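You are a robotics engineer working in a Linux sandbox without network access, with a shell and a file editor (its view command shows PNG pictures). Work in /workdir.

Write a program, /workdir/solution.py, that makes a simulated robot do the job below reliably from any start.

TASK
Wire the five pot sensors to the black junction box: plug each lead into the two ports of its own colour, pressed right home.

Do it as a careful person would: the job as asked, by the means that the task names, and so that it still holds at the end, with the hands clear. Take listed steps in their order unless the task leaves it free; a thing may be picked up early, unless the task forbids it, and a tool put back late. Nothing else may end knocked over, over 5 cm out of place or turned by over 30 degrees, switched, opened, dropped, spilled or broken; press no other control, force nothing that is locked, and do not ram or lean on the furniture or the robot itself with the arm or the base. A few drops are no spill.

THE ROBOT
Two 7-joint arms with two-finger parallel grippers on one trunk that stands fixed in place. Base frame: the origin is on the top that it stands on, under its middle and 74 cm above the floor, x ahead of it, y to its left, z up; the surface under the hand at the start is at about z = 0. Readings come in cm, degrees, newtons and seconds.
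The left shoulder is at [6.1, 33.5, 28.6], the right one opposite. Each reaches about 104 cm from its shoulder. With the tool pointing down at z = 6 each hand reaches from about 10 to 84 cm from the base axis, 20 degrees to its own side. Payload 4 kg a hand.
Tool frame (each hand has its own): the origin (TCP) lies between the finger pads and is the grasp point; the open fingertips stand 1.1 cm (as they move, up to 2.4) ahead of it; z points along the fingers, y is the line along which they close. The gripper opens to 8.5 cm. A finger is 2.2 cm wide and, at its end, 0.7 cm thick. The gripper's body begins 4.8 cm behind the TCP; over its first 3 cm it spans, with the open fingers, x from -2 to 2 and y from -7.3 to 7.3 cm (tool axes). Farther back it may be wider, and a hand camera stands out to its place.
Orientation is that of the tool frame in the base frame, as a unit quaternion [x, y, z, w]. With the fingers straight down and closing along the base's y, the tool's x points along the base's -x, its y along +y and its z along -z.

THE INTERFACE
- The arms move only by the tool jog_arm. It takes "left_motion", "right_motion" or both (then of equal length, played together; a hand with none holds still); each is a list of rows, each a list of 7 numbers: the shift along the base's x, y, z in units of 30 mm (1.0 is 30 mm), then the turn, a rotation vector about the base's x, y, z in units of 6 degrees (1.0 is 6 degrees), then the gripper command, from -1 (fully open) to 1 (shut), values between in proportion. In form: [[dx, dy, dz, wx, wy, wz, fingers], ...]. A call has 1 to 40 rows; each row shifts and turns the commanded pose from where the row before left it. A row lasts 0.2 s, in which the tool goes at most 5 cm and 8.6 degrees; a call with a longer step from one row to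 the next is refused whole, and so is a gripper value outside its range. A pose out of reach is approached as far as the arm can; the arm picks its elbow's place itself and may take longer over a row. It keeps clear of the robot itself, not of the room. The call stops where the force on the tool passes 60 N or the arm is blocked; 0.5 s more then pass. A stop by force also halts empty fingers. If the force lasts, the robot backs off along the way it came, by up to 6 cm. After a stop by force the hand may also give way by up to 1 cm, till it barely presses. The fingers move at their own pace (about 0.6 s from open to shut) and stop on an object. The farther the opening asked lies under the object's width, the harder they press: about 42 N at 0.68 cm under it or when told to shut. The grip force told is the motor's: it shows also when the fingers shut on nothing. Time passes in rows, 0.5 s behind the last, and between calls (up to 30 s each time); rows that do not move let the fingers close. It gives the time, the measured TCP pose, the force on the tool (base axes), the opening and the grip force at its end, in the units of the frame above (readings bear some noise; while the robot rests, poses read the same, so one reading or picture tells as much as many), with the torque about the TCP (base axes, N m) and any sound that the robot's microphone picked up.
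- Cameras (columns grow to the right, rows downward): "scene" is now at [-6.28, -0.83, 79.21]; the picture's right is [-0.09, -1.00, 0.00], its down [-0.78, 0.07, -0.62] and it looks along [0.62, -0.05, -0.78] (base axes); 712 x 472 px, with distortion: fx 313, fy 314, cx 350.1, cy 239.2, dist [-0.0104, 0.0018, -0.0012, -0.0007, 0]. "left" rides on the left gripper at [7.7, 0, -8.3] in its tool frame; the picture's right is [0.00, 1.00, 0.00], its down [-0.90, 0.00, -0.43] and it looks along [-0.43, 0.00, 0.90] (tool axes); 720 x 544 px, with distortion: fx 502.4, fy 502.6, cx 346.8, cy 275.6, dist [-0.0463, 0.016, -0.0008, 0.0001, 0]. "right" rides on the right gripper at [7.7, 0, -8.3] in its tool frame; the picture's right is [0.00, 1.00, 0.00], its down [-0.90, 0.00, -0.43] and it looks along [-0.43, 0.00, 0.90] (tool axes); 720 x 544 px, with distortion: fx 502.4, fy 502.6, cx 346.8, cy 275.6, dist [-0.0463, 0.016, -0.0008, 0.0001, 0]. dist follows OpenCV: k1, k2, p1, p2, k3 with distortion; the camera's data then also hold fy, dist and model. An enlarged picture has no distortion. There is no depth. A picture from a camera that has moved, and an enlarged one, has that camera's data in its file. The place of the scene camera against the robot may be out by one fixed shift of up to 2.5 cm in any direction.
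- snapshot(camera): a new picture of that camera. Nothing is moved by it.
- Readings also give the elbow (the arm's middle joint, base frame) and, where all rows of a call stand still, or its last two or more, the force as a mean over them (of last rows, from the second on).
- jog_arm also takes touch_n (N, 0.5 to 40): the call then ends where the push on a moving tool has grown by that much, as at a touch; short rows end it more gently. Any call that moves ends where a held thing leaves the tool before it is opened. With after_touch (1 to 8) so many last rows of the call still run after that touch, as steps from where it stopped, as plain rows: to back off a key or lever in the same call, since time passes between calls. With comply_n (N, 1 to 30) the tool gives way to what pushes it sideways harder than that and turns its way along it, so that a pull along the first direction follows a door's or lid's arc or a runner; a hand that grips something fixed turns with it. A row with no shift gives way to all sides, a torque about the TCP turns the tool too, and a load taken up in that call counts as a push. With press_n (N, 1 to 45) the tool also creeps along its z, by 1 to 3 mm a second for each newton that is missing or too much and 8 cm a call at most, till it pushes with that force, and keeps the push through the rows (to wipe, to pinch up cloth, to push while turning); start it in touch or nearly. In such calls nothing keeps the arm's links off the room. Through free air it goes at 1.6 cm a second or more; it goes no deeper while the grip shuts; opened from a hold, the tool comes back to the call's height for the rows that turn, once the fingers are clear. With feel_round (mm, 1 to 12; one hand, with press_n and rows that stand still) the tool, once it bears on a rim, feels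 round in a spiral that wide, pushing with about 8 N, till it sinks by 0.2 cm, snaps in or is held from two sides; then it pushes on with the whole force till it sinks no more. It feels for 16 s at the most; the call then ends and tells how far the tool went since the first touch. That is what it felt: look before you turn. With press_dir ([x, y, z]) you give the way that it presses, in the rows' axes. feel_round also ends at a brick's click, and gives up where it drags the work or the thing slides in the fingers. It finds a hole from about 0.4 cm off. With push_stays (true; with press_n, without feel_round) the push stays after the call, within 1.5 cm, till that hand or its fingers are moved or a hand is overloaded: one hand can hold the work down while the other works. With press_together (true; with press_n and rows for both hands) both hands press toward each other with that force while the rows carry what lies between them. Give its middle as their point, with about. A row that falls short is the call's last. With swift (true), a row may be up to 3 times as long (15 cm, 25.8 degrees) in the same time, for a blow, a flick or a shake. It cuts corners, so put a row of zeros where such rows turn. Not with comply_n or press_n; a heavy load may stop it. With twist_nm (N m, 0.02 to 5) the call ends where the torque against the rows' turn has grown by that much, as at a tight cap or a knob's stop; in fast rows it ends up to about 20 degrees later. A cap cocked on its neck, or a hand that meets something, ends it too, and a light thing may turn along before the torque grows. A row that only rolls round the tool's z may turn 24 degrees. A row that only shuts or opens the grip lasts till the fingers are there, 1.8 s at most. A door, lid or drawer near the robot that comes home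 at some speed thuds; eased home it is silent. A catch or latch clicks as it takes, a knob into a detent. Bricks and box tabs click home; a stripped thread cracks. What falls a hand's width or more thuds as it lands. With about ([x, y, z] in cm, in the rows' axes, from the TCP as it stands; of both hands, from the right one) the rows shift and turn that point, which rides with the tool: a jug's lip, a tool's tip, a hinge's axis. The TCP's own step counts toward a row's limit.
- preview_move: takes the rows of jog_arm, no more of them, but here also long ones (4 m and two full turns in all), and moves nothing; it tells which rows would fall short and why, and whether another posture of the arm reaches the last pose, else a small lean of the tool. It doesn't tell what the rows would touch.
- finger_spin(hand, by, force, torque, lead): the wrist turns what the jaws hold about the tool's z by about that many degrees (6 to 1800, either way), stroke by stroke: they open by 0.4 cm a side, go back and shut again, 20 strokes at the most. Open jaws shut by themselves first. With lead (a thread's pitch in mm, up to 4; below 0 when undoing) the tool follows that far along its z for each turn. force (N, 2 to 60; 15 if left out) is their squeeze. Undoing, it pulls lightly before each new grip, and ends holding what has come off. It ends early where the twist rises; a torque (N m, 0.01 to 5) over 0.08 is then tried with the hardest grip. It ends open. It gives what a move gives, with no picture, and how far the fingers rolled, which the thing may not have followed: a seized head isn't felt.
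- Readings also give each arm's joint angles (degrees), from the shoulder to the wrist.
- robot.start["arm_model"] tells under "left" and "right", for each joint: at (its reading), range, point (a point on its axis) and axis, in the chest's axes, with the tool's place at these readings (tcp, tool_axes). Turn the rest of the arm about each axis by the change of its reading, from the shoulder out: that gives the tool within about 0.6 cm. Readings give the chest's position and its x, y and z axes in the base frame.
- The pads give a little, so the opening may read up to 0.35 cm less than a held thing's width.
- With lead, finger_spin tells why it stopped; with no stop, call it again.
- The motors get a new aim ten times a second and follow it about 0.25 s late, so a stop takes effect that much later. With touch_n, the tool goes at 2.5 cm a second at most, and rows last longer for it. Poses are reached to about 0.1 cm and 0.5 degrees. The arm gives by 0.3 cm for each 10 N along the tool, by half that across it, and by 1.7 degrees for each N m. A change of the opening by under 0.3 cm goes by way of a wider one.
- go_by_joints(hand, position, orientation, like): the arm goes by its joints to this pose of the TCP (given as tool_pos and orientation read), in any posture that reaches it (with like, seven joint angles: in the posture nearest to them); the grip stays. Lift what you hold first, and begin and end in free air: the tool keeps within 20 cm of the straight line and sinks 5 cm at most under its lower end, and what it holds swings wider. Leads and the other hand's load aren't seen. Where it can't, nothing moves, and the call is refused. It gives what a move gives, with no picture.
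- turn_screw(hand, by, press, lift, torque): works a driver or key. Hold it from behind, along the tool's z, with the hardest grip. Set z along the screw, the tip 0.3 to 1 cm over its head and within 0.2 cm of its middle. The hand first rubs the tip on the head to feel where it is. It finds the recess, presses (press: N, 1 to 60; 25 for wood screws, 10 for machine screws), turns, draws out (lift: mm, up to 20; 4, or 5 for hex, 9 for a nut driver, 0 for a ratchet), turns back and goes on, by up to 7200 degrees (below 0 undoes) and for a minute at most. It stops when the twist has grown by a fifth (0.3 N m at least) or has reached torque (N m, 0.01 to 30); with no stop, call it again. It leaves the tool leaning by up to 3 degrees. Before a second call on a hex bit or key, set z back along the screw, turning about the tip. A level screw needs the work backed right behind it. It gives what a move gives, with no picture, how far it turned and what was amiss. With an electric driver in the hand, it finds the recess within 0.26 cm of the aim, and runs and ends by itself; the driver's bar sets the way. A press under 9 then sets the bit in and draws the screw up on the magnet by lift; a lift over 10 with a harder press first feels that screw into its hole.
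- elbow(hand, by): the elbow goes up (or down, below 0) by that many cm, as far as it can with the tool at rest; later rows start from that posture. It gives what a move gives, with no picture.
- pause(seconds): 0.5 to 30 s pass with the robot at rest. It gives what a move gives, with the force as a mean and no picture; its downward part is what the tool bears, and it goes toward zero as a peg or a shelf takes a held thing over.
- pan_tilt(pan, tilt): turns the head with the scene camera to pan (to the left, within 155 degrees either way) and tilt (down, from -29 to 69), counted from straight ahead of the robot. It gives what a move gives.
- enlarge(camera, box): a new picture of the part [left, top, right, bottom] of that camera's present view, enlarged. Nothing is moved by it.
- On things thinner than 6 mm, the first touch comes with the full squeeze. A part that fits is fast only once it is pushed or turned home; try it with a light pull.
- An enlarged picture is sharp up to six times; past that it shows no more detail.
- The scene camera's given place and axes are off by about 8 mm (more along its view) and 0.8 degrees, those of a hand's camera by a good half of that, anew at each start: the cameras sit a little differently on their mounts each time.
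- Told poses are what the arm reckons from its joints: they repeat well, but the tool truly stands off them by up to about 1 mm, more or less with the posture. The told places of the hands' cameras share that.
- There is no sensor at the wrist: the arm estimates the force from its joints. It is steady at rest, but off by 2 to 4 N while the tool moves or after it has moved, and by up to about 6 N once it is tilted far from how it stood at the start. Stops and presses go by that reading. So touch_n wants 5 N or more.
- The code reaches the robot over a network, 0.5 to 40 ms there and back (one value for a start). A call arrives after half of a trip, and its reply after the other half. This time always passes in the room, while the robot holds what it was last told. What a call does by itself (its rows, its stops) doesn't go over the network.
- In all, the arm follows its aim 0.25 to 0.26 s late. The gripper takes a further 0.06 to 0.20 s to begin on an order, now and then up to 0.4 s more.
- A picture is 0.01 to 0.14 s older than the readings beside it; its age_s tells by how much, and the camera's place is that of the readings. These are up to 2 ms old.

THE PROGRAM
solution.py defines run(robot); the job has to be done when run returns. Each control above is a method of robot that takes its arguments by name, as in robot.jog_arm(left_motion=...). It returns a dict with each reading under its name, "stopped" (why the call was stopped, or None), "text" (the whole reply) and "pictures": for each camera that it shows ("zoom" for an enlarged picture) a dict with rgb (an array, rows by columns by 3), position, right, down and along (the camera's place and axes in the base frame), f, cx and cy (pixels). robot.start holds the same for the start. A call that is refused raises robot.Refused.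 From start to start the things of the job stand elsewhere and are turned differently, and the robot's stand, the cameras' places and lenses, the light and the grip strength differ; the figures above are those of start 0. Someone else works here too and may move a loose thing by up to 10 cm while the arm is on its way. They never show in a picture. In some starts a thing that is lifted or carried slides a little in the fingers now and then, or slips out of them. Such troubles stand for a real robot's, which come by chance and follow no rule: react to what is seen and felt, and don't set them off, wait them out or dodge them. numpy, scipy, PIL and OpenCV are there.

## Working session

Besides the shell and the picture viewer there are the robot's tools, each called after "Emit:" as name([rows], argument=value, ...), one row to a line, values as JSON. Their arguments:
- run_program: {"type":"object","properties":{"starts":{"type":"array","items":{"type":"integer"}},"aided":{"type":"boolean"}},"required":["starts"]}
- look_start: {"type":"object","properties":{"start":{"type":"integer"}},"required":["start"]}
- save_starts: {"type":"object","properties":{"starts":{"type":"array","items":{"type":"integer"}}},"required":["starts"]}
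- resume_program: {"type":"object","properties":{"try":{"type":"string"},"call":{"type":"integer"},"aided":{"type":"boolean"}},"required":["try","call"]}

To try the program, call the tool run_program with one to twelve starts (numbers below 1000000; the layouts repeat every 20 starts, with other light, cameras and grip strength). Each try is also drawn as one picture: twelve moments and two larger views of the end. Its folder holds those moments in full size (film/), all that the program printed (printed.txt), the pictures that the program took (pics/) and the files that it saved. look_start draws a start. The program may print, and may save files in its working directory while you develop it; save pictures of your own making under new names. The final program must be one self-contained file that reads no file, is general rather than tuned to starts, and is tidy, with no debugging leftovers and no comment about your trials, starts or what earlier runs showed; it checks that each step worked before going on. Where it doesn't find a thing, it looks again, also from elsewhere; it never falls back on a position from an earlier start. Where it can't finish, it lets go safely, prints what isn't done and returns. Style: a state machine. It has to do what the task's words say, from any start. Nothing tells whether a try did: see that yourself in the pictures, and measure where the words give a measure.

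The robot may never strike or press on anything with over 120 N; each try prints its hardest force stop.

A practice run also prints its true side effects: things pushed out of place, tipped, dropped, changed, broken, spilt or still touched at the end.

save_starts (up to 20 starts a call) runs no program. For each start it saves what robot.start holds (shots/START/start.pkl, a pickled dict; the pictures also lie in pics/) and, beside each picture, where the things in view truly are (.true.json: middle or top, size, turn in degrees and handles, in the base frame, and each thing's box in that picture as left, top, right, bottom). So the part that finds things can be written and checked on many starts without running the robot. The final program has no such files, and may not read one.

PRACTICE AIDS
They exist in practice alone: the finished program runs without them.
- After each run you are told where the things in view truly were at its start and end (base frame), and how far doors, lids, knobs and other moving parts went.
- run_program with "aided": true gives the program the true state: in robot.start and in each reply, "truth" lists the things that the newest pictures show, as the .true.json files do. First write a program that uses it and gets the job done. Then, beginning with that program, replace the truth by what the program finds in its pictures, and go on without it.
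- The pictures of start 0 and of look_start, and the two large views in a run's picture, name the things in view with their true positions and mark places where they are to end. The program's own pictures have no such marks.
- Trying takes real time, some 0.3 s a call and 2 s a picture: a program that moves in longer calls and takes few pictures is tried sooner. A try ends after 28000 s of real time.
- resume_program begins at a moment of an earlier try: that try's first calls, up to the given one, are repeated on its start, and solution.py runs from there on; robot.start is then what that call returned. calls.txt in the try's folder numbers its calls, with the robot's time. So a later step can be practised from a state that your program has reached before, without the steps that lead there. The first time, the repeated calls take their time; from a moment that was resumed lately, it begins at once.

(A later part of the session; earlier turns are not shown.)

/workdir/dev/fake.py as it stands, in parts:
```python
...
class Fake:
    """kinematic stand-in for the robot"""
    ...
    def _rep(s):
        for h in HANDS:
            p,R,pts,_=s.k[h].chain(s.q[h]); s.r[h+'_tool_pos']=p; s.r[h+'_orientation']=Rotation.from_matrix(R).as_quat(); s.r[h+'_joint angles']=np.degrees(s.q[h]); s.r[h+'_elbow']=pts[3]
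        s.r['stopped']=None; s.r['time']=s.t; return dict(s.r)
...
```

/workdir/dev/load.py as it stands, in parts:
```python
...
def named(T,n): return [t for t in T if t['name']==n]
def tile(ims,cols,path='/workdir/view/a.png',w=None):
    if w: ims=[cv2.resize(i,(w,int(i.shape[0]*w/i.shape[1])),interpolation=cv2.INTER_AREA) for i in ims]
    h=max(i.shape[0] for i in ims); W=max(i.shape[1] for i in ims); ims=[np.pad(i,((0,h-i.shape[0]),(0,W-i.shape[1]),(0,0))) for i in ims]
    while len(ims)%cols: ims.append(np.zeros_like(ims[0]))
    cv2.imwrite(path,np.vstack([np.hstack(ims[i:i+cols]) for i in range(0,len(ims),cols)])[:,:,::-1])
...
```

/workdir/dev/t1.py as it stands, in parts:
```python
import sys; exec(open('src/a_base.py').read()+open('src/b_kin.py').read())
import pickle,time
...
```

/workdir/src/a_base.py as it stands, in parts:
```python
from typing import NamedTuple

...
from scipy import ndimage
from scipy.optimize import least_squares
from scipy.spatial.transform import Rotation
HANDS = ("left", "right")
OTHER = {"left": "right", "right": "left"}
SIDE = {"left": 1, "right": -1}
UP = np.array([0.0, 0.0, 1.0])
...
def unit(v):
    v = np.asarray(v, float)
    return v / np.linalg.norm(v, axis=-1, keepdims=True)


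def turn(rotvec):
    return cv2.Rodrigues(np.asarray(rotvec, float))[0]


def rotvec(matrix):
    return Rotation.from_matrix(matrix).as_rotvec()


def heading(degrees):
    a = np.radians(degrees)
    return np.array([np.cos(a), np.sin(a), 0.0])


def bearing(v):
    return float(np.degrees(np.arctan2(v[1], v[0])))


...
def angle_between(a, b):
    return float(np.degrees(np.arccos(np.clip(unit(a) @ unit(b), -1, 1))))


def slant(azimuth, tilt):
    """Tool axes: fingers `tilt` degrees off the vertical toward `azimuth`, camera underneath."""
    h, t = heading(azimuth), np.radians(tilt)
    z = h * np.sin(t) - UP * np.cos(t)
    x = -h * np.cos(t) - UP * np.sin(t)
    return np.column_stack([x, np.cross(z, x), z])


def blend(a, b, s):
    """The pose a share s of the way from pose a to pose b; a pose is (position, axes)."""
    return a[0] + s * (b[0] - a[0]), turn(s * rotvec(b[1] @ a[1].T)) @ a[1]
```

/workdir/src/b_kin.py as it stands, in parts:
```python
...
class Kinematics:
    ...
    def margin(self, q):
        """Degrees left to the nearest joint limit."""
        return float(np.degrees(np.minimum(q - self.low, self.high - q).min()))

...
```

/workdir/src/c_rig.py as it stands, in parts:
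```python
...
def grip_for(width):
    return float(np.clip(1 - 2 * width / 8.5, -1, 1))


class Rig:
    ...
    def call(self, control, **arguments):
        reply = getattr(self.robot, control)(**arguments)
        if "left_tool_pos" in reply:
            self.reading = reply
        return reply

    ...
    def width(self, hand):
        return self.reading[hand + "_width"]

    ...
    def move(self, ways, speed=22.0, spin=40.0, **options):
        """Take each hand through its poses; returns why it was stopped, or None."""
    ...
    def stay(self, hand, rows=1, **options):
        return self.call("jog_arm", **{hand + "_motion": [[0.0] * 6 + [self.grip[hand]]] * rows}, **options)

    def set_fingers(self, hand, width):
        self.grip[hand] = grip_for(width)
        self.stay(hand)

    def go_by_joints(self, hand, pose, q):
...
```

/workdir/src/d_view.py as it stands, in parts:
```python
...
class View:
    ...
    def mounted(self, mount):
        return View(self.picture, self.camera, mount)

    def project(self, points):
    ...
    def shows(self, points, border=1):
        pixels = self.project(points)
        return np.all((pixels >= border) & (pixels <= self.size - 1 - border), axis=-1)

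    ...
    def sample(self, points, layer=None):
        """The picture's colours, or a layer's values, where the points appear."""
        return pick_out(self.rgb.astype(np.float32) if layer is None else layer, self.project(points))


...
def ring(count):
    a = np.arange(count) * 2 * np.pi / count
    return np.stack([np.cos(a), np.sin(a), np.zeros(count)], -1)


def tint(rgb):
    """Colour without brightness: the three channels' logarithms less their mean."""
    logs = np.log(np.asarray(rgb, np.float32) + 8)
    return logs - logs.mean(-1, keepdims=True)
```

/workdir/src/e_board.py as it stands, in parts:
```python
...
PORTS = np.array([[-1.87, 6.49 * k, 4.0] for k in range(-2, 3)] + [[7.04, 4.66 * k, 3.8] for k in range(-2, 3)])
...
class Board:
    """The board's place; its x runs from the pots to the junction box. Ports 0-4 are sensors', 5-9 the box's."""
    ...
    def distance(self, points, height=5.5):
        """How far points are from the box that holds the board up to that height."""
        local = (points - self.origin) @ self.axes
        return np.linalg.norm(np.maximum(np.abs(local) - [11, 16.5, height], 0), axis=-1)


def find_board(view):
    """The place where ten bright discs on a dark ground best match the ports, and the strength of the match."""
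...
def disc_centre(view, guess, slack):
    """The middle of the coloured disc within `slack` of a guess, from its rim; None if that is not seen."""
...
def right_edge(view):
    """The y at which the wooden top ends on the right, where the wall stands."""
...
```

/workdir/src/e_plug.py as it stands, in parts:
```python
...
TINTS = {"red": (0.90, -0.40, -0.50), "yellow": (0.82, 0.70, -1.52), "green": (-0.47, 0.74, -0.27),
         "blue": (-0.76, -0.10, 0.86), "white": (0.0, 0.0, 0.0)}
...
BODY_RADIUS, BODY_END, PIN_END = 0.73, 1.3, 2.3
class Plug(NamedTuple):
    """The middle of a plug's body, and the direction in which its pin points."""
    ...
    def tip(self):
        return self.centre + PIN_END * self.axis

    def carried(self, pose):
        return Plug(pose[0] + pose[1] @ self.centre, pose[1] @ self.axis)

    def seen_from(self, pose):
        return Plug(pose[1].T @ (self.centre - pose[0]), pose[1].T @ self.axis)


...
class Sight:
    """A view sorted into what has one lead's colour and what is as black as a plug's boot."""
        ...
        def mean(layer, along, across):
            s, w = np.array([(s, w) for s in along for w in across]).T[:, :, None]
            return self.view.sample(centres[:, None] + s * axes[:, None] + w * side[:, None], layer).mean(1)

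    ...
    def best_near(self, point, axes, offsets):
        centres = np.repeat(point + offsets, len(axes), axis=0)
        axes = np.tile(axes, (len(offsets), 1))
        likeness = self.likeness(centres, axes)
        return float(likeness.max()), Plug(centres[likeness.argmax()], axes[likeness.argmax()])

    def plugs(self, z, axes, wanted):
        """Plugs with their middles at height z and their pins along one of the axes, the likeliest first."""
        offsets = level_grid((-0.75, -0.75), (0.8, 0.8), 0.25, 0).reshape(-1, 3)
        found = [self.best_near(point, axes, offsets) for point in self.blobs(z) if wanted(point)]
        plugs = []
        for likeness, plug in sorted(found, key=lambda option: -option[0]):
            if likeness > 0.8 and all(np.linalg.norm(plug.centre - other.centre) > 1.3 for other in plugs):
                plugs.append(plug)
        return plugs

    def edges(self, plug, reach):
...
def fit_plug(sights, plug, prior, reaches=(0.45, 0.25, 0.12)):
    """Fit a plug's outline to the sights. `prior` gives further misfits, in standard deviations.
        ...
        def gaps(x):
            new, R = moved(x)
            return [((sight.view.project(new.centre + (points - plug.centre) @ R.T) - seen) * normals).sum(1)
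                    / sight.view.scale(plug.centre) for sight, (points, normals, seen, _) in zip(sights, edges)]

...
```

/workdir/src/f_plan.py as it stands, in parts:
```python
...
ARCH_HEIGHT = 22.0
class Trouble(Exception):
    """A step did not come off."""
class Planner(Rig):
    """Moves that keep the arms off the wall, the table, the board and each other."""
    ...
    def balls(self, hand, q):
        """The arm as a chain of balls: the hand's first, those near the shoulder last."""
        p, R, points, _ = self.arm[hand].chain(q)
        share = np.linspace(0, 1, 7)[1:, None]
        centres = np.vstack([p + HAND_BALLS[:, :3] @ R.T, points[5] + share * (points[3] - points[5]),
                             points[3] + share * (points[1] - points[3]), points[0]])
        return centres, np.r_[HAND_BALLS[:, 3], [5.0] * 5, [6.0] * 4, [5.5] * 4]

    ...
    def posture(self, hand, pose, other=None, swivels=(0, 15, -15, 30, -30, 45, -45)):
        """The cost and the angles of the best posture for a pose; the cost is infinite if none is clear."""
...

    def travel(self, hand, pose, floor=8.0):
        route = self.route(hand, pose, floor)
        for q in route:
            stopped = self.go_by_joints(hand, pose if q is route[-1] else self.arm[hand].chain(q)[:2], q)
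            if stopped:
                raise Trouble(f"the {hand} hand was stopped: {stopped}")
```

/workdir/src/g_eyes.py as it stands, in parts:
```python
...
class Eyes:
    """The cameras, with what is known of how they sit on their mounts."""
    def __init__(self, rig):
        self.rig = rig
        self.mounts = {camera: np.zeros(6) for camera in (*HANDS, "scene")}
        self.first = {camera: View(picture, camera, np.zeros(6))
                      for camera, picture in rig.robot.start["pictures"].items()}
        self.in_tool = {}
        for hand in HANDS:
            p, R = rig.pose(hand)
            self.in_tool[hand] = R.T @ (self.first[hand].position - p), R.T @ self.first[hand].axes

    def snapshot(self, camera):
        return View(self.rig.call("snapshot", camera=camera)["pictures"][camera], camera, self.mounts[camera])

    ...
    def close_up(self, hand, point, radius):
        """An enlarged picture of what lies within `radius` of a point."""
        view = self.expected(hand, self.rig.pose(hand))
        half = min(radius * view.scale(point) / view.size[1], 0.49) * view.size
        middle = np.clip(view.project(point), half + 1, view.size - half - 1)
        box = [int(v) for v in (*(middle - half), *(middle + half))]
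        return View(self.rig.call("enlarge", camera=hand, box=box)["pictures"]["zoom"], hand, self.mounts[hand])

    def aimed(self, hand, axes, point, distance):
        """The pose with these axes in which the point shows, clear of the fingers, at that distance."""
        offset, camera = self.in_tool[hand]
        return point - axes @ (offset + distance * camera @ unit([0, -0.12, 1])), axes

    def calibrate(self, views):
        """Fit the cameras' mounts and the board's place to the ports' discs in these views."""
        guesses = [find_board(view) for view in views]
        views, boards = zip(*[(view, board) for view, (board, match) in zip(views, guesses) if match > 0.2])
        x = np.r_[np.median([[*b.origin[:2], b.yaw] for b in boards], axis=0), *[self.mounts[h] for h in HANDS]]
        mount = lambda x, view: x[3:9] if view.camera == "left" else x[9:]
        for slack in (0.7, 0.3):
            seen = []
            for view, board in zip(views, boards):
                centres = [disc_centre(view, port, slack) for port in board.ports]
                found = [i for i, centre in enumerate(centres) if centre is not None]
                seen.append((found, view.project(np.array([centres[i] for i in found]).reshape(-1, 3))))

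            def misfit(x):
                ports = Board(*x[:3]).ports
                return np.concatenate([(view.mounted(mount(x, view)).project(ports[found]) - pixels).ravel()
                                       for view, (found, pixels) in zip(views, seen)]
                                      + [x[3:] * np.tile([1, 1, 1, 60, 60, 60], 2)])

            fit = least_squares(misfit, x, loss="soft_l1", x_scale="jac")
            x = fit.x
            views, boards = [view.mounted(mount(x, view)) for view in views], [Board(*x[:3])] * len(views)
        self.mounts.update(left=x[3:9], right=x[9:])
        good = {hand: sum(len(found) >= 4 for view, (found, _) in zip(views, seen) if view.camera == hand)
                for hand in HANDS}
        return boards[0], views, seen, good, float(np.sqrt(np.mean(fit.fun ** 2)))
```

```bash
cd /workdir
python - <<'EOF'
s=open('src/e_plug.py').read()
s=s.replace('''            if likeness > 0.8 and all(np.linalg.norm(plug.centre - other.centre) > 1.3 for other in plugs):
                plugs.append(plug)
        return plugs
''','''            if (likeness > 0.8 and self.view.shows(plug.centre + np.outer([-2.6, 2.6], plug.axis)).all()
                    and all(np.linalg.norm(plug.centre - other.centre) > 1.3 for other in plugs)):
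                plugs.append(plug)
        return plugs

    def lying(self, wanted):
        fits = [fit_plug([self], plug, lying_flat) for plug in self.plugs(0.7, ring(36), wanted)]
        return [plug for plug, share in fits if share > 0.45][:2]

    def clutter(self, plug):
        """How much else lies where the fingers come down beside a lying plug, or across the plug itself."""
        side = np.cross(plug.axis, UP)
        patch = lambda across: np.array([plug.centre + s * plug.axis + w * side
                                         for s in np.linspace(-1.2, 1.2, 13) for w in across])
        other = np.clip(1 - self.wood - self.black, 0, 1)
        beside = self.view.sample(patch(np.outer([-1, 1], np.arange(1.1, 2.4, 0.15)).ravel()), other).mean()
        return float(2 * beside + 1 - self.view.sample(patch((-0.3, 0, 0.3)), self.coloured).mean())
''')
s+='''

def leaning(axis, about, degrees):
    """The axis turned about another by each of these angles."""
    return np.array([turn(unit(about) * np.radians(d)) @ axis for d in degrees])
'''
open('src/e_plug.py','w').write(s)

s=open('src/g_eyes.py').read()
a=s.index("    def calibrate(")
s=s[:a]+'''    def sight(self, view, colour):
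        return Sight(view.mounted(self.mounts[view.camera]), colour, self.white[view.camera])

    def calibrate(self, views):
        """Fit the cameras' mounts and the board's place to the ports' discs; also returns the discs' tints."""
        guesses = [(view, *find_board(view)) for view in views]
        guesses = [(view, board) for view, board, match in guesses if match > 0.25]
        if any(sum(view.camera == hand for view, _ in guesses) < 2 for hand in HANDS):
            raise Trouble("the ports do not show in the hands' pictures")
        views, boards = zip(*guesses)
        x = np.r_[np.median([[*b.origin[:2], b.yaw] for b in boards], axis=0), *[self.mounts[h] for h in HANDS]]
        mount = lambda x, view: x[3:9] if view.camera == "left" else x[9:]
        for slack in (0.7, 0.3):
            seen = []
            for view, board in zip(views, boards):
                centres = [disc_centre(view, port, slack) for port in board.ports]
                found = [i for i, centre in enumerate(centres) if centre is not None]
                seen.append((found, view.project(np.array([centres[i] for i in found]).reshape(-1, 3))))

            def misfit(x):
                ports = Board(*x[:3]).ports
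                return np.concatenate([(view.mounted(mount(x, view)).project(ports[found]) - pixels).ravel()
                                       for view, (found, pixels) in zip(views, seen)]
                                      + [x[3:] * np.tile([1, 1, 1, 60, 60, 60], 2)])

            fit = least_squares(misfit, x, loss="soft_l1", x_scale="jac")
            x = fit.x
            views, boards = [view.mounted(mount(x, view)) for view in views], [Board(*x[:3])] * len(views)
        if np.sqrt(np.mean(fit.fun ** 2)) > 1.5:
            raise Trouble("the pictures of the board disagree")
        self.mounts.update(left=x[3:9], right=x[9:])
        tints = {hand: [[] for _ in PORTS] for hand in HANDS}
        for view, (found, _) in zip(views, seen):
            for i in found:
                tints[view.camera][i].append(np.median(tint(view.sample(boards[0].ports[i] + ring(24))), axis=0))
        return boards[0], tints

    def name_ports(self, tints):
        """Each port's colour; the white discs also give each camera's white."""
        boldest = [max(sum((tints[h][i] for h in HANDS), []), key=np.linalg.norm, default=None)
                   for i in range(len(PORTS))]
        if any(hue is None for hue in boldest):
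            raise Trouble("a port was not seen")
        names = []
        for row in (np.array(boldest[:5]), np.array(boldest[5:])):
            hues = row - min(row, key=np.linalg.norm)
            misfit = np.linalg.norm(hues[:, None] - 0.8 * np.array(list(TINTS.values())), axis=-1)
            names += [list(TINTS)[k] for k in linear_sum_assignment(misfit)[1]]
        for hand in HANDS:
            whites = [hue for name, hues in zip(names, tints[hand]) if name == "white" for hue in hues]
            if not whites:
                raise Trouble(f"the {hand} camera saw no white port")
            self.white[hand] = np.median(whites, axis=0).astype(np.float32)
        return names
'''
s=s.replace("        self.in_tool = {}\n","        self.white, self.in_tool = {}, {}\n")
open('src/g_eyes.py','w').write(s)
s=open('src/a_base.py').read()
s=s.replace("from scipy.optimize import least_squares","from scipy.optimize import least_squares, linear_sum_assignment")
open('src/a_base.py','w').write(s)
s=open('src/f_plan.py').read()
s=s.replace('''    def travel(self, hand, pose, floor=8.0):
        route''','''    def glide(self, ways, **options):
        stopped = self.move(ways, **options)
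        if stopped:
            raise Trouble(f"the move was stopped: {stopped}")

    def travel(self, hand, pose, floor=8.0):
        here = self.pose(hand)
        if np.linalg.norm(pose[0] - here[0]) < 8 and np.linalg.norm(rotvec(pose[1] @ here[1].T)) < np.radians(15):
            return self.glide({hand: [pose]})
        route''')
open('src/f_plan.py','w').write(s)
EOF
cat > src/h_job.py <<'EOF'


# --------------------------------------------------------------------------- the job

GRIP_TILT = 35.0
SLANT_GRIP = Plug(np.array([0.62, 0.0, 1.88]), heading(90 - GRIP_TILT)[[0, 2, 1]])
PICK_OPENING, TAKE_OPENING, RELEASE_OPENING = 2.8, 4.0, 2.6
ROW = {"left": "junction box", "right": "sensor"}


def is_slanted(grip):
    return angle_between(grip.axis, SLANT_GRIP.axis) < 20


def pose_for(grip, plug, azimuth):
    """The tool's pose, heading about `azimuth`, in which a plug held by that grip lies where `plug` is."""
    R = slant(azimuth, GRIP_TILT)
    now = R @ grip.axis
    R = turn(np.cross(now, plug.axis) / np.sinc(angle_between(now, plug.axis) / 180)) @ R
    return plug.centre - R @ grip.centre, R


def backed(pose, distance):
    return pose[0] - distance * pose[1][:, 2], pose[1]


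def raised(pose, height):
    return pose[0] + height * UP, pose[1]


def upright(tip):
    return Plug(tip + PIN_END * UP, -UP)


def hanging_pose(grip, spot, toward):
    """The pose from which a lead's free plug just touches the spot, with the cable leaving `toward` an azimuth."""
    out, height = (4.4, 35.5) if is_slanted(grip) else (7.7, 39.5)
    azimuth = toward if grip.axis[0] > 0 else toward + 180
    return spot - out * heading(toward) + height * UP, slant(azimuth, 0)


def flat_grasp(plug, azimuth, pitch, roll):
    """The pose in which the fingers take a lying plug from above, their tips just off the table."""
    R = slant(azimuth, pitch)
    R = turn(heading(azimuth) * np.radians(roll)) @ R
    lowest = np.abs(R[2]) @ [1.1, PICK_OPENING / 2 + 0.7, 2.4]
    return plug.centre + R[:, 2] * (lowest + 0.3 - plug.centre[2]) / R[2, 2], R


class Job:
    """The state machine. The left hand serves the junction box and the right hand the sensors. A plug can
    only be pushed in from a slanted grip, which a hand takes while the other hand stands it on its pin."""

    def __init__(self, robot):
        self.rig = Planner(robot)
        self.eyes = Eyes(self.rig)
        self.names, self.stands = None, {}
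        self.colour = None
        self.held = {hand: None for hand in HANDS}
        self.seated = set()
        self.seen = {}
        self.missed = []
        self.troubles = {}

    def run(self):
        state = self.survey
        while state:
            try:
                state = state()
            except (Trouble, self.rig.robot.Refused) as trouble:
                print(f"{self.colour or 'survey'}, {state.__name__}: {trouble}")
                self.troubles[self.colour] = self.troubles.get(self.colour, 0) + 1
                state = self.recover

    # ---- what is where

    def port(self, hand, colour=None):
        first = 5 if hand == "left" else 0
        return self.rig.board.ports[self.names.index(colour or self.colour, first)]

    def port_azimuth(self, hand):
        """The box hand leans along its row over the empty ports, the sensor hand back over the pots."""
        yaw = self.rig.board.yaw
        if hand == "left":
            return yaw - 90
        return min(yaw, bearing(self.port(hand) - 18 * heading(yaw) - self.rig.arm[hand].points[1]) - 22)

    def on_table(self, point):
        return self.rig.board.distance(point) > 0 and 12 < point[0] < 85 and self.rig.wall < point[1] < 85

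    def holds_plug(self, hand):
        return self.rig.grip[hand] == 1 and 1.15 < self.rig.width(hand) < 1.65

    def note_plugs(self, view, colours):
        for colour in colours:
            plugs = self.eyes.sight(view, colour).lying(self.on_table)
            if len(plugs) > len(self.seen.get(colour, [])):
                self.seen[colour] = plugs

    def overviews(self, hand):
        """Poses from which the hand's camera covers its side of the table."""
        y = self.rig.board.origin[1] + 40 if hand == "left" else self.rig.wall + 21
        return [self.eyes.aimed(hand, slant(180, tilt), np.array([x, y, 0]), 44) for x, tilt in ((57, -22), (40, -15))]

    def choose_stand(self, taker):
        """A spot before the board where the taker can get at a standing plug, and the azimuth it comes from."""
        giver, rig, options = OTHER[taker], self.rig, []
        ys, azimuths = ((3, -3, 9), (-90,)) if taker == "left" else ((10, 4, 16, 22), (35, 20, 45))
        for (i, x), (j, y), (k, azimuth) in product(enumerate((31, 28, 34)), enumerate(ys), enumerate(azimuths)):
            spot = np.array([x, y, 0.0])
            cost = 0.4 * (i + j + k) + 2 * max(8 - rig.board.distance(spot), 0)
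            if cost < min([option[0] for option in options], default=np.inf):
                taking, q = rig.posture(taker, backed(pose_for(SLANT_GRIP, upright(spot), azimuth), 4))
                if q is not None:
                    hang = raised(hanging_pose(Plug(UP, -heading(0)), spot, 90 * SIDE[taker]), 4)
                    options.append((cost + taking + rig.posture(giver, hang, rig.balls(taker, q))[0], spot, azimuth))
        if not options:
            raise Trouble("no room before the board")
        return min(options, key=lambda option: option[0])[1:]

    def watch_pose(self, taker, aside):
        """Where the taker looks down at its stand from, `aside` cm toward the board."""
        spot, azimuth = self.stands[taker]
        p, R = self.eyes.aimed(taker, slant(azimuth, 15), spot + 2.5 * UP, 22)
        return p + aside * heading(azimuth + 90 * SIDE[taker]), R

    # ---- states

    def survey(self):
        rig, eyes = self.rig, self.eyes
        scene = eyes.snapshot("scene")
        rig.board, match = find_board(scene)
        rig.wall = right_edge(scene)[0] + 1
        rig.set_both_fingers(TAKE_OPENING)
        rig.travel("right", (np.array([36.0, -24, 28]), slant(-60, 0)))
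        if match < 0.3:
            rig.travel("left", (np.array([36.0, 34, 28]), slant(60, 0)))
            raise Trouble("the board does not show")
        middle, views, wide = rig.board.ports.mean(0), [], []
        for hand in HANDS:
            outward = bearing(middle - rig.arm[hand].points[1]) + 180
            for tilt, roll in ((30, 70), (15, 0), (30, -70)):
                rig.travel(hand, eyes.aimed(hand, slant(outward, -tilt) @ turn(UP * np.radians(roll)), middle, 34))
                views.append(eyes.snapshot(hand))
            if hand == "right":
                rig.wall = right_edge(eyes.snapshot("scene"))[0] + 1
                rig.board, tints = eyes.calibrate(views)
                names = eyes.name_ports(tints)
            first, second = self.overviews(hand)
            rig.travel(hand, first)
            wide.append(eyes.snapshot(hand))
            rig.glide({hand: [second]})
            wide.append(eyes.snapshot(hand))
        edge, clearness = right_edge(wide[-1])
        if clearness > 0.3 and abs(edge - rig.wall) < 8:
            rig.wall = edge - 1
        for view in wide:
            self.note_plugs(view, TINTS)
        self.stands = {hand: self.choose_stand(hand) for hand in HANDS}
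        self.names = names
        return self.next_lead

    def next_lead(self):
        """The box's ports are filled from right to left, so that the box hand has no plug in its way."""
        self.missed = []
        for self.colour in self.names[5:]:
            if self.troubles.get(self.colour, 0) < 8 and not all((self.colour, h) in self.seated for h in HANDS):
                return self.decide
        return self.finish

    def decide(self):
        holders = [hand for hand in HANDS if self.held[hand]]
        seated = [hand for hand in HANDS if (self.colour, hand) in self.seated]
        if len(seated) == 2:
            return self.next_lead
        if not holders:
            return self.unplug if seated else self.pick_up
        if len(holders) + len(seated) == 1:
            return self.hand_over
        if not all(is_slanted(self.held[hand]) for hand in holders):
            return self.lay_down
        return self.plug_in

    def search(self):
        rig = self.rig
        self.seen.pop(self.colour, None)
        for hand in HANDS:
            for pose in self.overviews(hand):
                rig.travel(hand, pose)
                self.note_plugs(self.eyes.snapshot(hand), [self.colour])
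                if self.seen.get(self.colour):
                    return self.pick_up
        raise Trouble("the lead is not to be seen")

    def best_grasp(self, hand, plugs, sight=None):
        """The plug that is easiest to take, and the pose for it."""
        rig, best = self.rig, (np.inf, None, None)
        for plug in plugs:
            base = (12 * sight.clutter(plug) if sight else 0) \
                + 5 * sum(np.linalg.norm(plug.centre - place) < 1.5 for place in self.missed) \
                + 0.05 * np.linalg.norm(plug.centre - rig.pose(hand)[0])
            for flip, pitch, roll in product((0, 180), (0, 14, -14), (0, 9, -9)):
                cost = base + 0.012 * flip + 0.1 * abs(pitch) + 0.25 * abs(roll)
                if cost < best[0]:
                    pose = flat_grasp(plug, bearing(plug.axis) + flip, pitch, roll)
                    cost += rig.posture(hand, pose, swivels=(0, 15 * -SIDE[hand]))[0]
                    if cost < best[0] and rig.posture(hand, raised(pose, 11))[1] is not None:
                        best = (cost, plug, pose)
        if best[1] is None:
            raise Trouble("no plug of the lead is within reach")
        return best[1:]

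    def pick_up(self):
        rig, eyes = self.rig, self.eyes
        if not self.seen.get(self.colour):
            return self.search
        plugs = self.seen[self.colour]
        hand = "left" if plugs[0].centre[1] > rig.board.origin[1] / 2 else "right"
        rig.set_fingers(hand, PICK_OPENING)
        rig.travel(OTHER[hand], self.watch_pose(OTHER[hand], 0))
        plug, grasp = self.best_grasp(hand, plugs)
        for _ in range(3):
            rig.travel(hand, raised(grasp, 11))
            sight = eyes.sight(eyes.close_up(hand, plug.centre, 7), self.colour)
            plugs = sight.lying(self.on_table)
            if not plugs:
                sight = eyes.sight(eyes.snapshot(hand), self.colour)
                plugs = sight.lying(self.on_table)
            if not plugs:
                return self.search
            self.seen[self.colour] = plugs
            plug, grasp = self.best_grasp(hand, plugs, sight)
            rig.travel(hand, raised(grasp, 11 if angle_between(grasp[1][:, 0], rig.pose(hand)[1][:, 0]) > 14 else 6))
            sight = eyes.sight(eyes.close_up(hand, plug.centre, 4), self.colour)
            close = sight.lying(lambda point: np.linalg.norm(point - plug.centre) < 1.5)
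            if close:
                grasp = (grasp[0] + close[0].centre - plug.centre, grasp[1])
                break
        else:
            raise Trouble("the plug does not stay in view")
        self.missed.append(plug.centre)
        rig.glide({hand: [raised(grasp, 3), grasp]}, speed=8)
        rig.set_fingers(hand, 0)
        if not self.holds_plug(hand):
            raise Trouble("the fingers did not get the plug alone")
        self.held[hand] = close[0].seen_from(rig.pose(hand))
        self.seen.pop(self.colour)
        return self.decide

    def carry_to_stand(self, giver, hang):
        """Lift the lead clear and bring it over the stand."""
        rig = self.rig
        p, R = rig.pose(giver)
        if np.linalg.norm((p - hang[0])[:2]) < 30 and np.linalg.norm(rotvec(hang[1] @ R.T)) < 0.4:
            rig.glide({giver: [raised(hang, -3), raised(hang, 1.5)]}, speed=12)
            return
        y = max(p[1], rig.wall + 15)
        rig.glide({giver: [(p + 8 * UP, R), (np.array([min(p[0], 47), y, 33]), R), (np.array([31, y, 43.5]), R)]},
                  speed=14)
        rig.travel(giver, raised(hang, 4), floor=34)

    def standing_plug(self, taker):
        """The plug at the taker's stand, from two pictures; None if it does not show or is not still."""
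        rig, eyes = self.rig, self.eyes
        spot, sights, plug = self.stands[taker][0], [], None
        for aside in (0, 6):
            rig.travel(taker, self.watch_pose(taker, aside))
            view = eyes.close_up(taker, plug.centre if plug else spot + 2.5 * UP, 4.5 if plug else 7.5)
            sights.append(eyes.sight(view, self.colour))
            axes = leaning(-UP, (spot - view.position) * [1, 1, 0], range(-40, 41, 8))
            found = sights[-1].plugs(PIN_END, axes, lambda point: np.linalg.norm(point - spot) < 12)
            if not found:
                return None
            plug = plug or fit_plug(sights, found[0], lambda p: [p.tip[2] / 0.5, *p.axis[:2] / 0.3])[0]
        plug, share = fit_plug(sights, plug, lambda p: [p.tip[2] / 1.0, *p.axis[:2] / 0.3], (0.9, 0.5, 0.25, 0.12))
        return plug if share > 0.55 else None

    def hand_over(self):
        rig = self.rig
        giver = "left" if self.held["left"] else "right"
        taker = OTHER[giver]
        spot, azimuth = self.stands[taker]
        toward = self.stands[giver][1] if is_slanted(self.held[giver]) else 90 * SIDE[taker]
        hang = hanging_pose(self.held[giver], spot, toward)
        rig.set_fingers(taker, TAKE_OPENING)
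        rig.travel(taker, self.watch_pose(taker, 0))
        self.carry_to_stand(giver, hang)
        for _ in range(4):
            rig.glide({giver: [raised(hang, 0.7)]}, speed=3)
            rig.glide({giver: [raised(hang, -0.7)]}, speed=0.8)
            plug = self.standing_plug(taker)
            if plug and plug.tip[2] < 0.3 and angle_between(plug.axis, -UP) < 14:
                break
            if plug and plug.tip[2] >= 0.3:
                hang = raised(hang, -plug.tip[2] - 0.5)
            elif plug:
                hang = raised(hang, 0.7)
            rig.glide({giver: [raised(hang, 1.5)]}, speed=4)
        else:
            raise Trouble("the free plug does not stand still on its pin")
        grasp = pose_for(SLANT_GRIP, plug, azimuth)
        rig.glide({taker: [backed(grasp, 5)]})
        rig.glide({taker: [grasp]}, speed=6)
        rig.set_fingers(taker, 0)
        if not self.holds_plug(taker):
            raise Trouble("the fingers did not get the standing plug")
        self.held[taker] = SLANT_GRIP
        rig.glide({taker: [raised(grasp, 3)]})
        self.held[taker] = self.grip_seen(taker) or SLANT_GRIP
        return self.decide

    def grip_seen(self, hand):
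        """How the plug sits between the fingers, by the hand's own camera; None if it does not show there."""
        pose = self.rig.pose(hand)
        plug, closing = self.held[hand].carried(pose), pose[1][:, 1]
        sight = self.eyes.sight(self.eyes.close_up(hand, plug.centre, 3.4), self.colour)
        likeness, start = sight.best_near(plug.centre, plug.axis[None], np.outer(np.arange(-12, 13) / 10, plug.axis))
        across = np.cross(closing, plug.axis)

        def prior(p):
            off = p.centre - plug.centre
            return [off @ closing / 0.1, p.axis @ closing / 0.03, off @ across / 0.12, p.axis @ across / 0.05]

        plug, share = fit_plug([sight], start, prior, (0.3, 0.15))
        return plug.seen_from(pose) if likeness > 0.6 and share > 0.3 else None

    def lay_down(self):
        """The hand with the poorer grip lays its plug on its stand, to take it anew from there."""
        rig = self.rig
        hand = max(HANDS, key=lambda h: angle_between(self.held[h].axis, SLANT_GRIP.axis))
        keeper, spot, grip = OTHER[hand], self.stands[hand][0], self.held[hand]
        R = rig.pose(hand)[1]
        plug = grip.carried((np.zeros(3), R))
        down = spot - PIN_END * plug.axis * [1, 1, 0] - plug.centre
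        down[2] = max(2.7, 0.3 - plug.tip[2])
        aside = np.array([spot[0], spot[1] + 23 * SIDE[keeper], 19])
        keep = slant(self.stands[keeper][1], 0)
        rig.glide({keeper: [blend(rig.pose(keeper), (aside, keep), 0.6), (aside, keep)],
                   hand: [raised(rig.pose(hand), -6), (down + 14 * UP, R), (down + 2 * UP, R)]})
        rig.glide({hand: [(down, R)]}, speed=5)
        self.held[hand] = None
        rig.set_fingers(hand, TAKE_OPENING)
        rig.glide({hand: [(down + 7 * UP, R), (down + [0, 8 * SIDE[hand], 13], R)]})
        return self.decide

    def port_pose(self, hand, height):
        """The pose that has the held plug's tip that far over its port."""
        return pose_for(self.held[hand], upright(self.port(hand) + height * UP), self.port_azimuth(hand))

    def plug_in(self):
        rig = self.rig
        hand = "left" if self.held["left"] else "right"
        over = self.port_pose(hand, 2.0)
        ways = {hand: [backed(over, 16)]}
        if hand == "left":
            board = rig.board
            wait = (self.port("left") + board.axes @ [-19, -3, 15], slant(self.port_azimuth("right"), GRIP_TILT))
            ways["right"] = [wait]
            for h, sideways in (("left", 9), ("right", -4)):
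                p, R = blend(rig.pose(h), ways[h][0], 0.3)
                ways[h].insert(0, (np.array([p[0], p[1] + sideways, max(p[2], 19)]), R))
        rig.glide(ways)
        rig.clutter = ARCH_HEIGHT
        rig.glide({hand: [over]}, speed=14)
        for attempt in range(3):
            self.held[hand] = self.grip_seen(hand) or self.held[hand]
            rig.glide({hand: [self.port_pose(hand, 1.0), self.port_pose(hand, 0.2)]}, speed=4)
            reply = rig.stay(hand, 3, press_n=24, press_dir=[0, 0, -1], feel_round=5)
            depth = (self.port(hand) - self.held[hand].carried(rig.pose(hand)).tip)[2]
            if "snap" in reply["text"] or depth > 0.8:
                break
            rig.glide({hand: [self.port_pose(hand, 2.0)]}, speed=6)
        else:
            raise Trouble(f"the plug does not go into the {ROW[hand]} port")
        self.held[hand] = None
        self.seated.add((self.colour, hand))
        rig.set_fingers(hand, RELEASE_OPENING)
        home = rig.pose(hand)
        rig.glide({hand: [backed(home, 5)]}, speed=10)
        self.plug_height(hand)
        away = [backed(home, 18)]
        if hand == "left":
            away.append((away[0][0] + rig.board.axes @ [0, 16, 4], home[1]))
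        rig.glide({hand: away})
        return self.decide

    def plug_height(self, hand):
        """How far the plug's body stands off its port."""
        plug = Plug(self.port(hand) + BODY_END * UP, -UP)
        sight = self.eyes.sight(self.eyes.close_up(hand, plug.centre, 4), self.colour)
        likeness, start = sight.best_near(plug.centre, plug.axis[None], np.outer(np.arange(-3, 13) / 10, UP))
        found, share = fit_plug([sight], start, lambda p: [*(p.centre - plug.centre)[:2] / 0.05, *p.axis[:2] / 0.05])
        return found.centre[2] - plug.centre[2], likeness, share

    def unplug(self):
        return self.finish

    def recover(self):
        return self.finish

    def finish(self):
        return None


def run(robot):
    Job(robot).run()
EOF
python - <<'EOF'
s=open('src/a_base.py').read()
s=s.replace("from typing","from itertools import product\nfrom typing")
open('src/a_base.py','w').write(s)
s=open('src/c_rig.py').read()
s=s.replace('''        self.grip[hand] = grip_for(width)
        self.stay(hand)
''','''        if self.grip[hand] != grip_for(width):
            self.grip[hand] = grip_for(width)
            self.stay(hand)

    def set_both_fingers(self, width):
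        self.grip = {hand: grip_for(width) for hand in HANDS}
        self.call("jog_arm", **{hand + "_motion": [[0.0] * 6 + [self.grip[hand]]] for hand in HANDS})
''')
open('src/c_rig.py','w').write(s)
EOF
cat > dev/t6.py <<'EOF'
# dry run of the whole job on the kinematic fake, vision replaced by truth
from fake import *
import load
def dry(i,verbose=False):
    f=Fake(i,verbose); J=Job(f); g=J.rig; T=f.T
    b=named(T,'sensor bar')[0]; g.board=Board(*b['centre'][:2],b['yaw']-90)
    edges={0:-60,1:-68,2:-45,3:-58,4:-53,5:-53,6:-63,7:-53,8:-47,9:-58,10:-53,11:-68,12:-66,13:-63,14:-48,15:-58,16:-64,17:-58,18:-48,19:-48}
    g.wall=edges[i]-1
    for h in HANDS: f.q[h]=g.posture(h,J.overviews(h)[1])[1]
    g.reading=f._rep()
    J.names='red yellow green blue white green red white yellow blue'.split()
    J.stands={h:J.choose_stand(h) for h in HANDS}
    for c in TINTS:
        L=np.array(named(T,c+' lead')[0]['centre']); J.seen[c]=[]
        for t in named(T,c+' plug'):
            p=np.array(t['centre']); a=heading(t['yaw']+90)
            if abs(a@unit(p-L))<.8: a=unit((p-L)*[1,1,0])
            J.seen[c].append(Plug(p,a*np.sign(a@(p-L))))
    class S:
        def lying(s,w): return [p for p in J.seen[J.colour] if w(p.centre)]
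        def clutter(s,p): return 0
    J.eyes.sight=lambda *a:S(); J.eyes.close_up=lambda *a:None
    J.holds_plug=lambda h:True; J.grip_seen=lambda h:None; J.plug_height=lambda h:None
    def sp(t):
        for a in (0,6): g.travel(t,J.watch_pose(t,a))
        return upright(J.stands[t][0])
    J.standing_plug=sp; f.r['text']='snap'
    st=J.next_lead; worst={}
    while st:
        f.trace=[]; t0=f.t; both=all(J.held.values()); name=st.__name__
        if verbose and name not in('decide','next_lead'): print('==',J.colour,name)
        try: st=st()
        except Trouble as x: print(i,'TROUBLE',J.colour,name,x); break
        for q in f.trace:
            for h in HANDS:
                G=np.r_[g.gaps(h,q[h],g.balls(OTHER[h],q[OTHER[h]])),g.arm[h].margin(q[h])]
                for k,(nm,lim) in enumerate((('wall',2),('table',-.2),('board',-1.5),('trunk',1),('arms',2),('joint',6))):
                    if G[k]<lim: key=(J.colour,name,h if nm!='arms' else '',nm); worst[key]=min(worst.get(key,99),round(G[k],1))
    print(i,'t=%.0f'%f.t,[(s[0][:2].tolist(),s[1]) for s in J.stands.values()],{' '.join(k):float(v) for k,v in worst.items()})
if __name__=='__main__':
    if len(sys.argv)>1: dry(int(sys.argv[1]),True)
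    else:
        for i in range(20): dry(i)
EOF
cd dev; time python t6.py 2>&1 | cut -c1-420
```

```text
0 TROUBLE yellow pick_up the left hand cannot reach [34. -1. 15.]
0 t=262 [([34.0, -3.0], -90), ([31.0, 16.0], 35)] {'green hand_over right trunk': -7.5, 'green plug_in right trunk': -5.2, 'red hand_over right trunk': -7.5, 'red lay_down right trunk': -5.2, 'red lay_down right joint': -22.4, 'red hand_over right joint': -21.9, 'white hand_over right trunk': -7.5, 'white lay_down right trunk': -5.2, 'white lay_down right joint': -22.4, 'white hand_over right joint': -21.9}
1 TROUBLE yellow pick_up the left hand cannot reach [31. -0. 15.]
1 t=257 [([31.0, -3.0], -90), ([31.0, 16.0], 35)] {'green hand_over right trunk': -7.5, 'green plug_in right trunk': -5.3, 'red hand_over right trunk': -7.5, 'red lay_down right trunk': -5.2, 'red lay_down right joint': -23.4, 'red hand_over right joint': -22.8, 'white hand_over right trunk': -7.5, 'white lay_down right trunk': -5.2, 'white lay_down right joint': -23.3, 'white hand_over right joint': -22.8}
2 TROUBLE yellow pick_up the left hand cannot reach [34. -0. 15.]
2 t=254 [([34.0, -3.0], -90), ([31.0, 16.0], 35)] {'green hand_over right trunk': -7.6, 'green plug_in right trunk': -5.0, 'red hand_over right trunk': -7.6, 'red lay_down right trunk': -5.2, 'red lay_down right joint': -22.3, 'red hand_over right joint': -21.8, 'white hand_over right trunk': -7.6, 'white lay_down right trunk': -5.2, 'white lay_down right joint': -22.3, 'white hand_over right joint': -21.8}
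3 TROUBLE yellow pick_up the left hand cannot reach [31. -0. 15.]
3 t=262 [([31.0, -3.0], -90), ([31.0, 16.0], 35)] {'green hand_over right trunk': -7.5, 'green plug_in right trunk': -5.2, 'red pick_up right trunk': 0.3, 'red hand_over right trunk': -7.5, 'red lay_down right trunk': -5.2, 'red lay_down right joint': -23.3, 'red hand_over right joint': -22.7, 'white hand_over right trunk': -7.5, 'white lay_down right trunk': -5.3, 'white lay_down right joint': -23.3, 'white hand_ove
4 TROUBLE yellow pick_up the left hand cannot reach [34. -0. 15.]
4 t=259 [([34.0, -3.0], -90), ([31.0, 16.0], 35)] {'green hand_over right trunk': -7.6, 'green plug_in right trunk': -5.2, 'red pick_up right trunk': 0.4, 'red hand_over right trunk': -7.6, 'red lay_down right trunk': -5.3, 'red lay_down right joint': -22.2, 'red hand_over right joint': -21.7, 'white hand_over right trunk': -7.6, 'white lay_down right trunk': -5.3, 'white lay_down right joint': -22.2, 'white hand_ove
5 TROUBLE yellow pick_up the left hand has no clear way to [31. -0. 15.]
5 t=258 [([31.0, -3.0], -90), ([31.0, 10.0], 35)] {'green hand_over right trunk': -7.7, 'green plug_in right trunk': -4.3, 'red hand_over right trunk': -7.7, 'red lay_down right trunk': -4.5, 'red lay_down right joint': -21.8, 'red hand_over right joint': -21.3, 'white hand_over right trunk': -7.7, 'white lay_down right trunk': -4.5, 'white lay_down right joint': -21.8, 'white hand_over right joint': -21.3}
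6 TROUBLE yellow pick_up the left hand cannot reach [34. -0. 15.]
6 t=258 [([34.0, -3.0], -90), ([31.0, 16.0], 35)] {'green hand_over right trunk': -7.6, 'green plug_in right trunk': -5.3, 'red hand_over right trunk': -7.6, 'red lay_down right trunk': -5.2, 'red lay_down right joint': -22.4, 'red hand_over right joint': -21.9, 'white hand_over right trunk': -7.6, 'white lay_down right trunk': -5.2, 'white lay_down right joint': -22.4, 'white hand_over right joint': -21.9}
7 TROUBLE yellow pick_up the left hand has no clear way to [34. -0. 15.]
7 t=255 [([34.0, -3.0], -90), ([31.0, 16.0], 35)] {'green hand_over right trunk': -7.5, 'green plug_in right trunk': -5.1, 'red hand_over right trunk': -7.5, 'red lay_down right trunk': -5.2, 'red lay_down right joint': -22.4, 'red hand_over right joint': -21.9, 'white hand_over right trunk': -7.5, 'white lay_down right trunk': -5.2, 'white lay_down right joint': -22.4, 'white hand_over right joint': -21.9}
8 TROUBLE yellow pick_up the left hand cannot reach [34. -0. 15.]
8 t=253 [([34.0, -3.0], -90), ([31.0, 10.0], 35)] {'green hand_over right trunk': -7.8, 'green plug_in right trunk': -4.2, 'red hand_over right trunk': -7.8, 'red lay_down right trunk': -4.6, 'red lay_down right joint': -18.8, 'red hand_over right joint': -18.4, 'white hand_over right trunk': -7.8, 'white lay_down right trunk': -4.6, 'white lay_down right joint': -18.8, 'white hand_over right joint': -18.4}
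9 TROUBLE yellow pick_up the left hand cannot reach [31.  6. 15.]
9 t=252 [([31.0, 3.0], -90), ([31.0, 16.0], 35)] {'green hand_over left joint': 5.0, 'green lay_down left joint': 6.0, 'green hand_over right trunk': -7.5, 'green plug_in right trunk': -5.2, 'red pick_up right trunk': -1.5, 'red hand_over right trunk': -7.5, 'red lay_down right trunk': -5.1, 'red lay_down right joint': -10.3, 'red hand_over right joint': -9.7, 'red hand_over left joint': 5.0, 'white hand_over right t
10 TROUBLE yellow pick_up the left hand has no clear way to [34. -0. 15.]
10 t=256 [([34.0, -3.0], -90), ([31.0, 16.0], 35)] {'green hand_over right trunk': -7.6, 'green plug_in right trunk': -5.2, 'red hand_over right trunk': -7.6, 'red lay_down right trunk': -5.3, 'red lay_down right joint': -22.2, 'red hand_over right joint': -21.7, 'white hand_over right trunk': -7.6, 'white lay_down right trunk': -5.3, 'white lay_down right joint': -22.2, 'white hand_over right joint': -21.7}
11 TROUBLE yellow pick_up the left hand cannot reach [31.  6. 15.]
11 t=253 [([31.0, 3.0], -90), ([31.0, 16.0], 35)] {'green hand_over right trunk': -7.6, 'green plug_in right trunk': -5.3, 'red pick_up right trunk': -1.4, 'red hand_over right trunk': -7.6, 'red lay_down right trunk': -5.1, 'red lay_down right joint': -9.9, 'red hand_over right joint': -9.4, 'white hand_over right trunk': -7.6, 'white lay_down right trunk': -5.1, 'white lay_down right joint': -9.9, 'white hand_over 
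12 TROUBLE yellow pick_up the left hand cannot reach [31. -0. 15.]
12 t=259 [([31.0, -3.0], -90), ([31.0, 16.0], 35)] {'green hand_over right trunk': -7.6, 'green plug_in right trunk': -5.3, 'green plug_in right joint': 5.8, 'red hand_over right trunk': -7.6, 'red lay_down right trunk': -5.3, 'red lay_down right joint': -23.1, 'red hand_over right joint': -22.5, 'white hand_over right trunk': -7.6, 'white lay_down right trunk': -5.3, 'white lay_down right joint': -23.1, 'white hand_
13 TROUBLE yellow pick_up the left hand cannot reach [31. -0. 15.]
13 t=256 [([31.0, -3.0], -90), ([31.0, 16.0], 35)] {'green hand_over right trunk': -7.6, 'green plug_in right trunk': -5.3, 'red pick_up right trunk': 1.0, 'red hand_over right trunk': -7.6, 'red lay_down right trunk': -5.3, 'red lay_down right joint': -23.2, 'red hand_over right joint': -22.6, 'white hand_over right trunk': -7.6, 'white lay_down right trunk': -5.3, 'white lay_down right joint': -23.2, 'white hand_ov
14 TROUBLE yellow pick_up the right hand has no clear way to [ 64. -31.  14.]
14 t=263 [([34.0, -3.0], -90), ([31.0, 10.0], 35)] {'green hand_over right trunk': -7.8, 'green plug_in right trunk': -4.3, 'red hand_over right trunk': -7.8, 'red lay_down right trunk': -4.6, 'red lay_down right joint': -18.6, 'red hand_over right joint': -18.2, 'white hand_over right trunk': -7.8, 'white lay_down right trunk': -4.6, 'white lay_down right joint': -18.6, 'white hand_over right joint': -18.2}
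15 TROUBLE yellow pick_up the left hand cannot reach [34. -0. 15.]
15 t=259 [([34.0, -3.0], -90), ([31.0, 16.0], 35)] {'green hand_over right trunk': -7.5, 'green plug_in right trunk': -5.2, 'red hand_over right trunk': -7.5, 'red lay_down right trunk': -5.2, 'red lay_down right joint': -22.5, 'red hand_over right joint': -22.0, 'white hand_over right trunk': -7.5, 'white lay_down right trunk': -5.2, 'white lay_down right joint': -22.5, 'white hand_over right joint': -22.0}
16 TROUBLE yellow pick_up the left hand cannot reach [31. -0. 15.]
16 t=259 [([31.0, -3.0], -90), ([31.0, 16.0], 35)] {'green hand_over right trunk': -7.6, 'green plug_in right trunk': -5.3, 'green plug_in right joint': 5.6, 'red hand_over right trunk': -7.6, 'red lay_down right trunk': -5.3, 'red lay_down right joint': -23.2, 'red hand_over right joint': -22.6, 'white hand_over right trunk': -7.6, 'white lay_down right trunk': -5.3, 'white lay_down right joint': -23.2, 'white hand_
17 TROUBLE yellow pick_up the left hand cannot reach [31. -0. 15.]
17 t=261 [([31.0, -3.0], -90), ([31.0, 16.0], 35)] {'green hand_over right trunk': -7.6, 'green plug_in right trunk': -5.2, 'red hand_over right trunk': -7.6, 'red lay_down right trunk': -5.3, 'red lay_down right joint': -23.1, 'red hand_over right joint': -22.6, 'white hand_over right trunk': -7.6, 'white lay_down right trunk': -5.3, 'white lay_down right joint': -23.1, 'white hand_over right joint': -22.6}
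18 TROUBLE yellow pick_up the right hand has no clear way to [ 58. -19.  14.]
18 t=265 [([34.0, -3.0], -90), ([31.0, 10.0], 35)] {'green hand_over right trunk': -7.8, 'green plug_in right trunk': -4.2, 'red hand_over right trunk': -7.8, 'red lay_down right trunk': -4.6, 'red lay_down right joint': -18.8, 'red hand_over right joint': -18.3, 'white hand_over right trunk': -7.8, 'white lay_down right trunk': -4.6, 'white lay_down right joint': -18.8, 'white hand_over right joint': -18.3}
19 TROUBLE yellow pick_up the right hand has no clear way to [ 48. -18.  14.]
19 t=267 [([34.0, -3.0], -90), ([31.0, 16.0], 35)] {'green hand_over right trunk': -7.6, 'green plug_in right trunk': -4.9, 'red hand_over right trunk': -7.6, 'red lay_down right trunk': -5.2, 'red lay_down right joint': -22.2, 'red hand_over right joint': -21.7, 'white hand_over right trunk': -7.6, 'white lay_down right trunk': -5.2, 'white lay_down right joint': -22.2, 'white hand_over right joint': -21.7}
real	0m54.150s
user	0m53.901s
sys	0m0.138s
```

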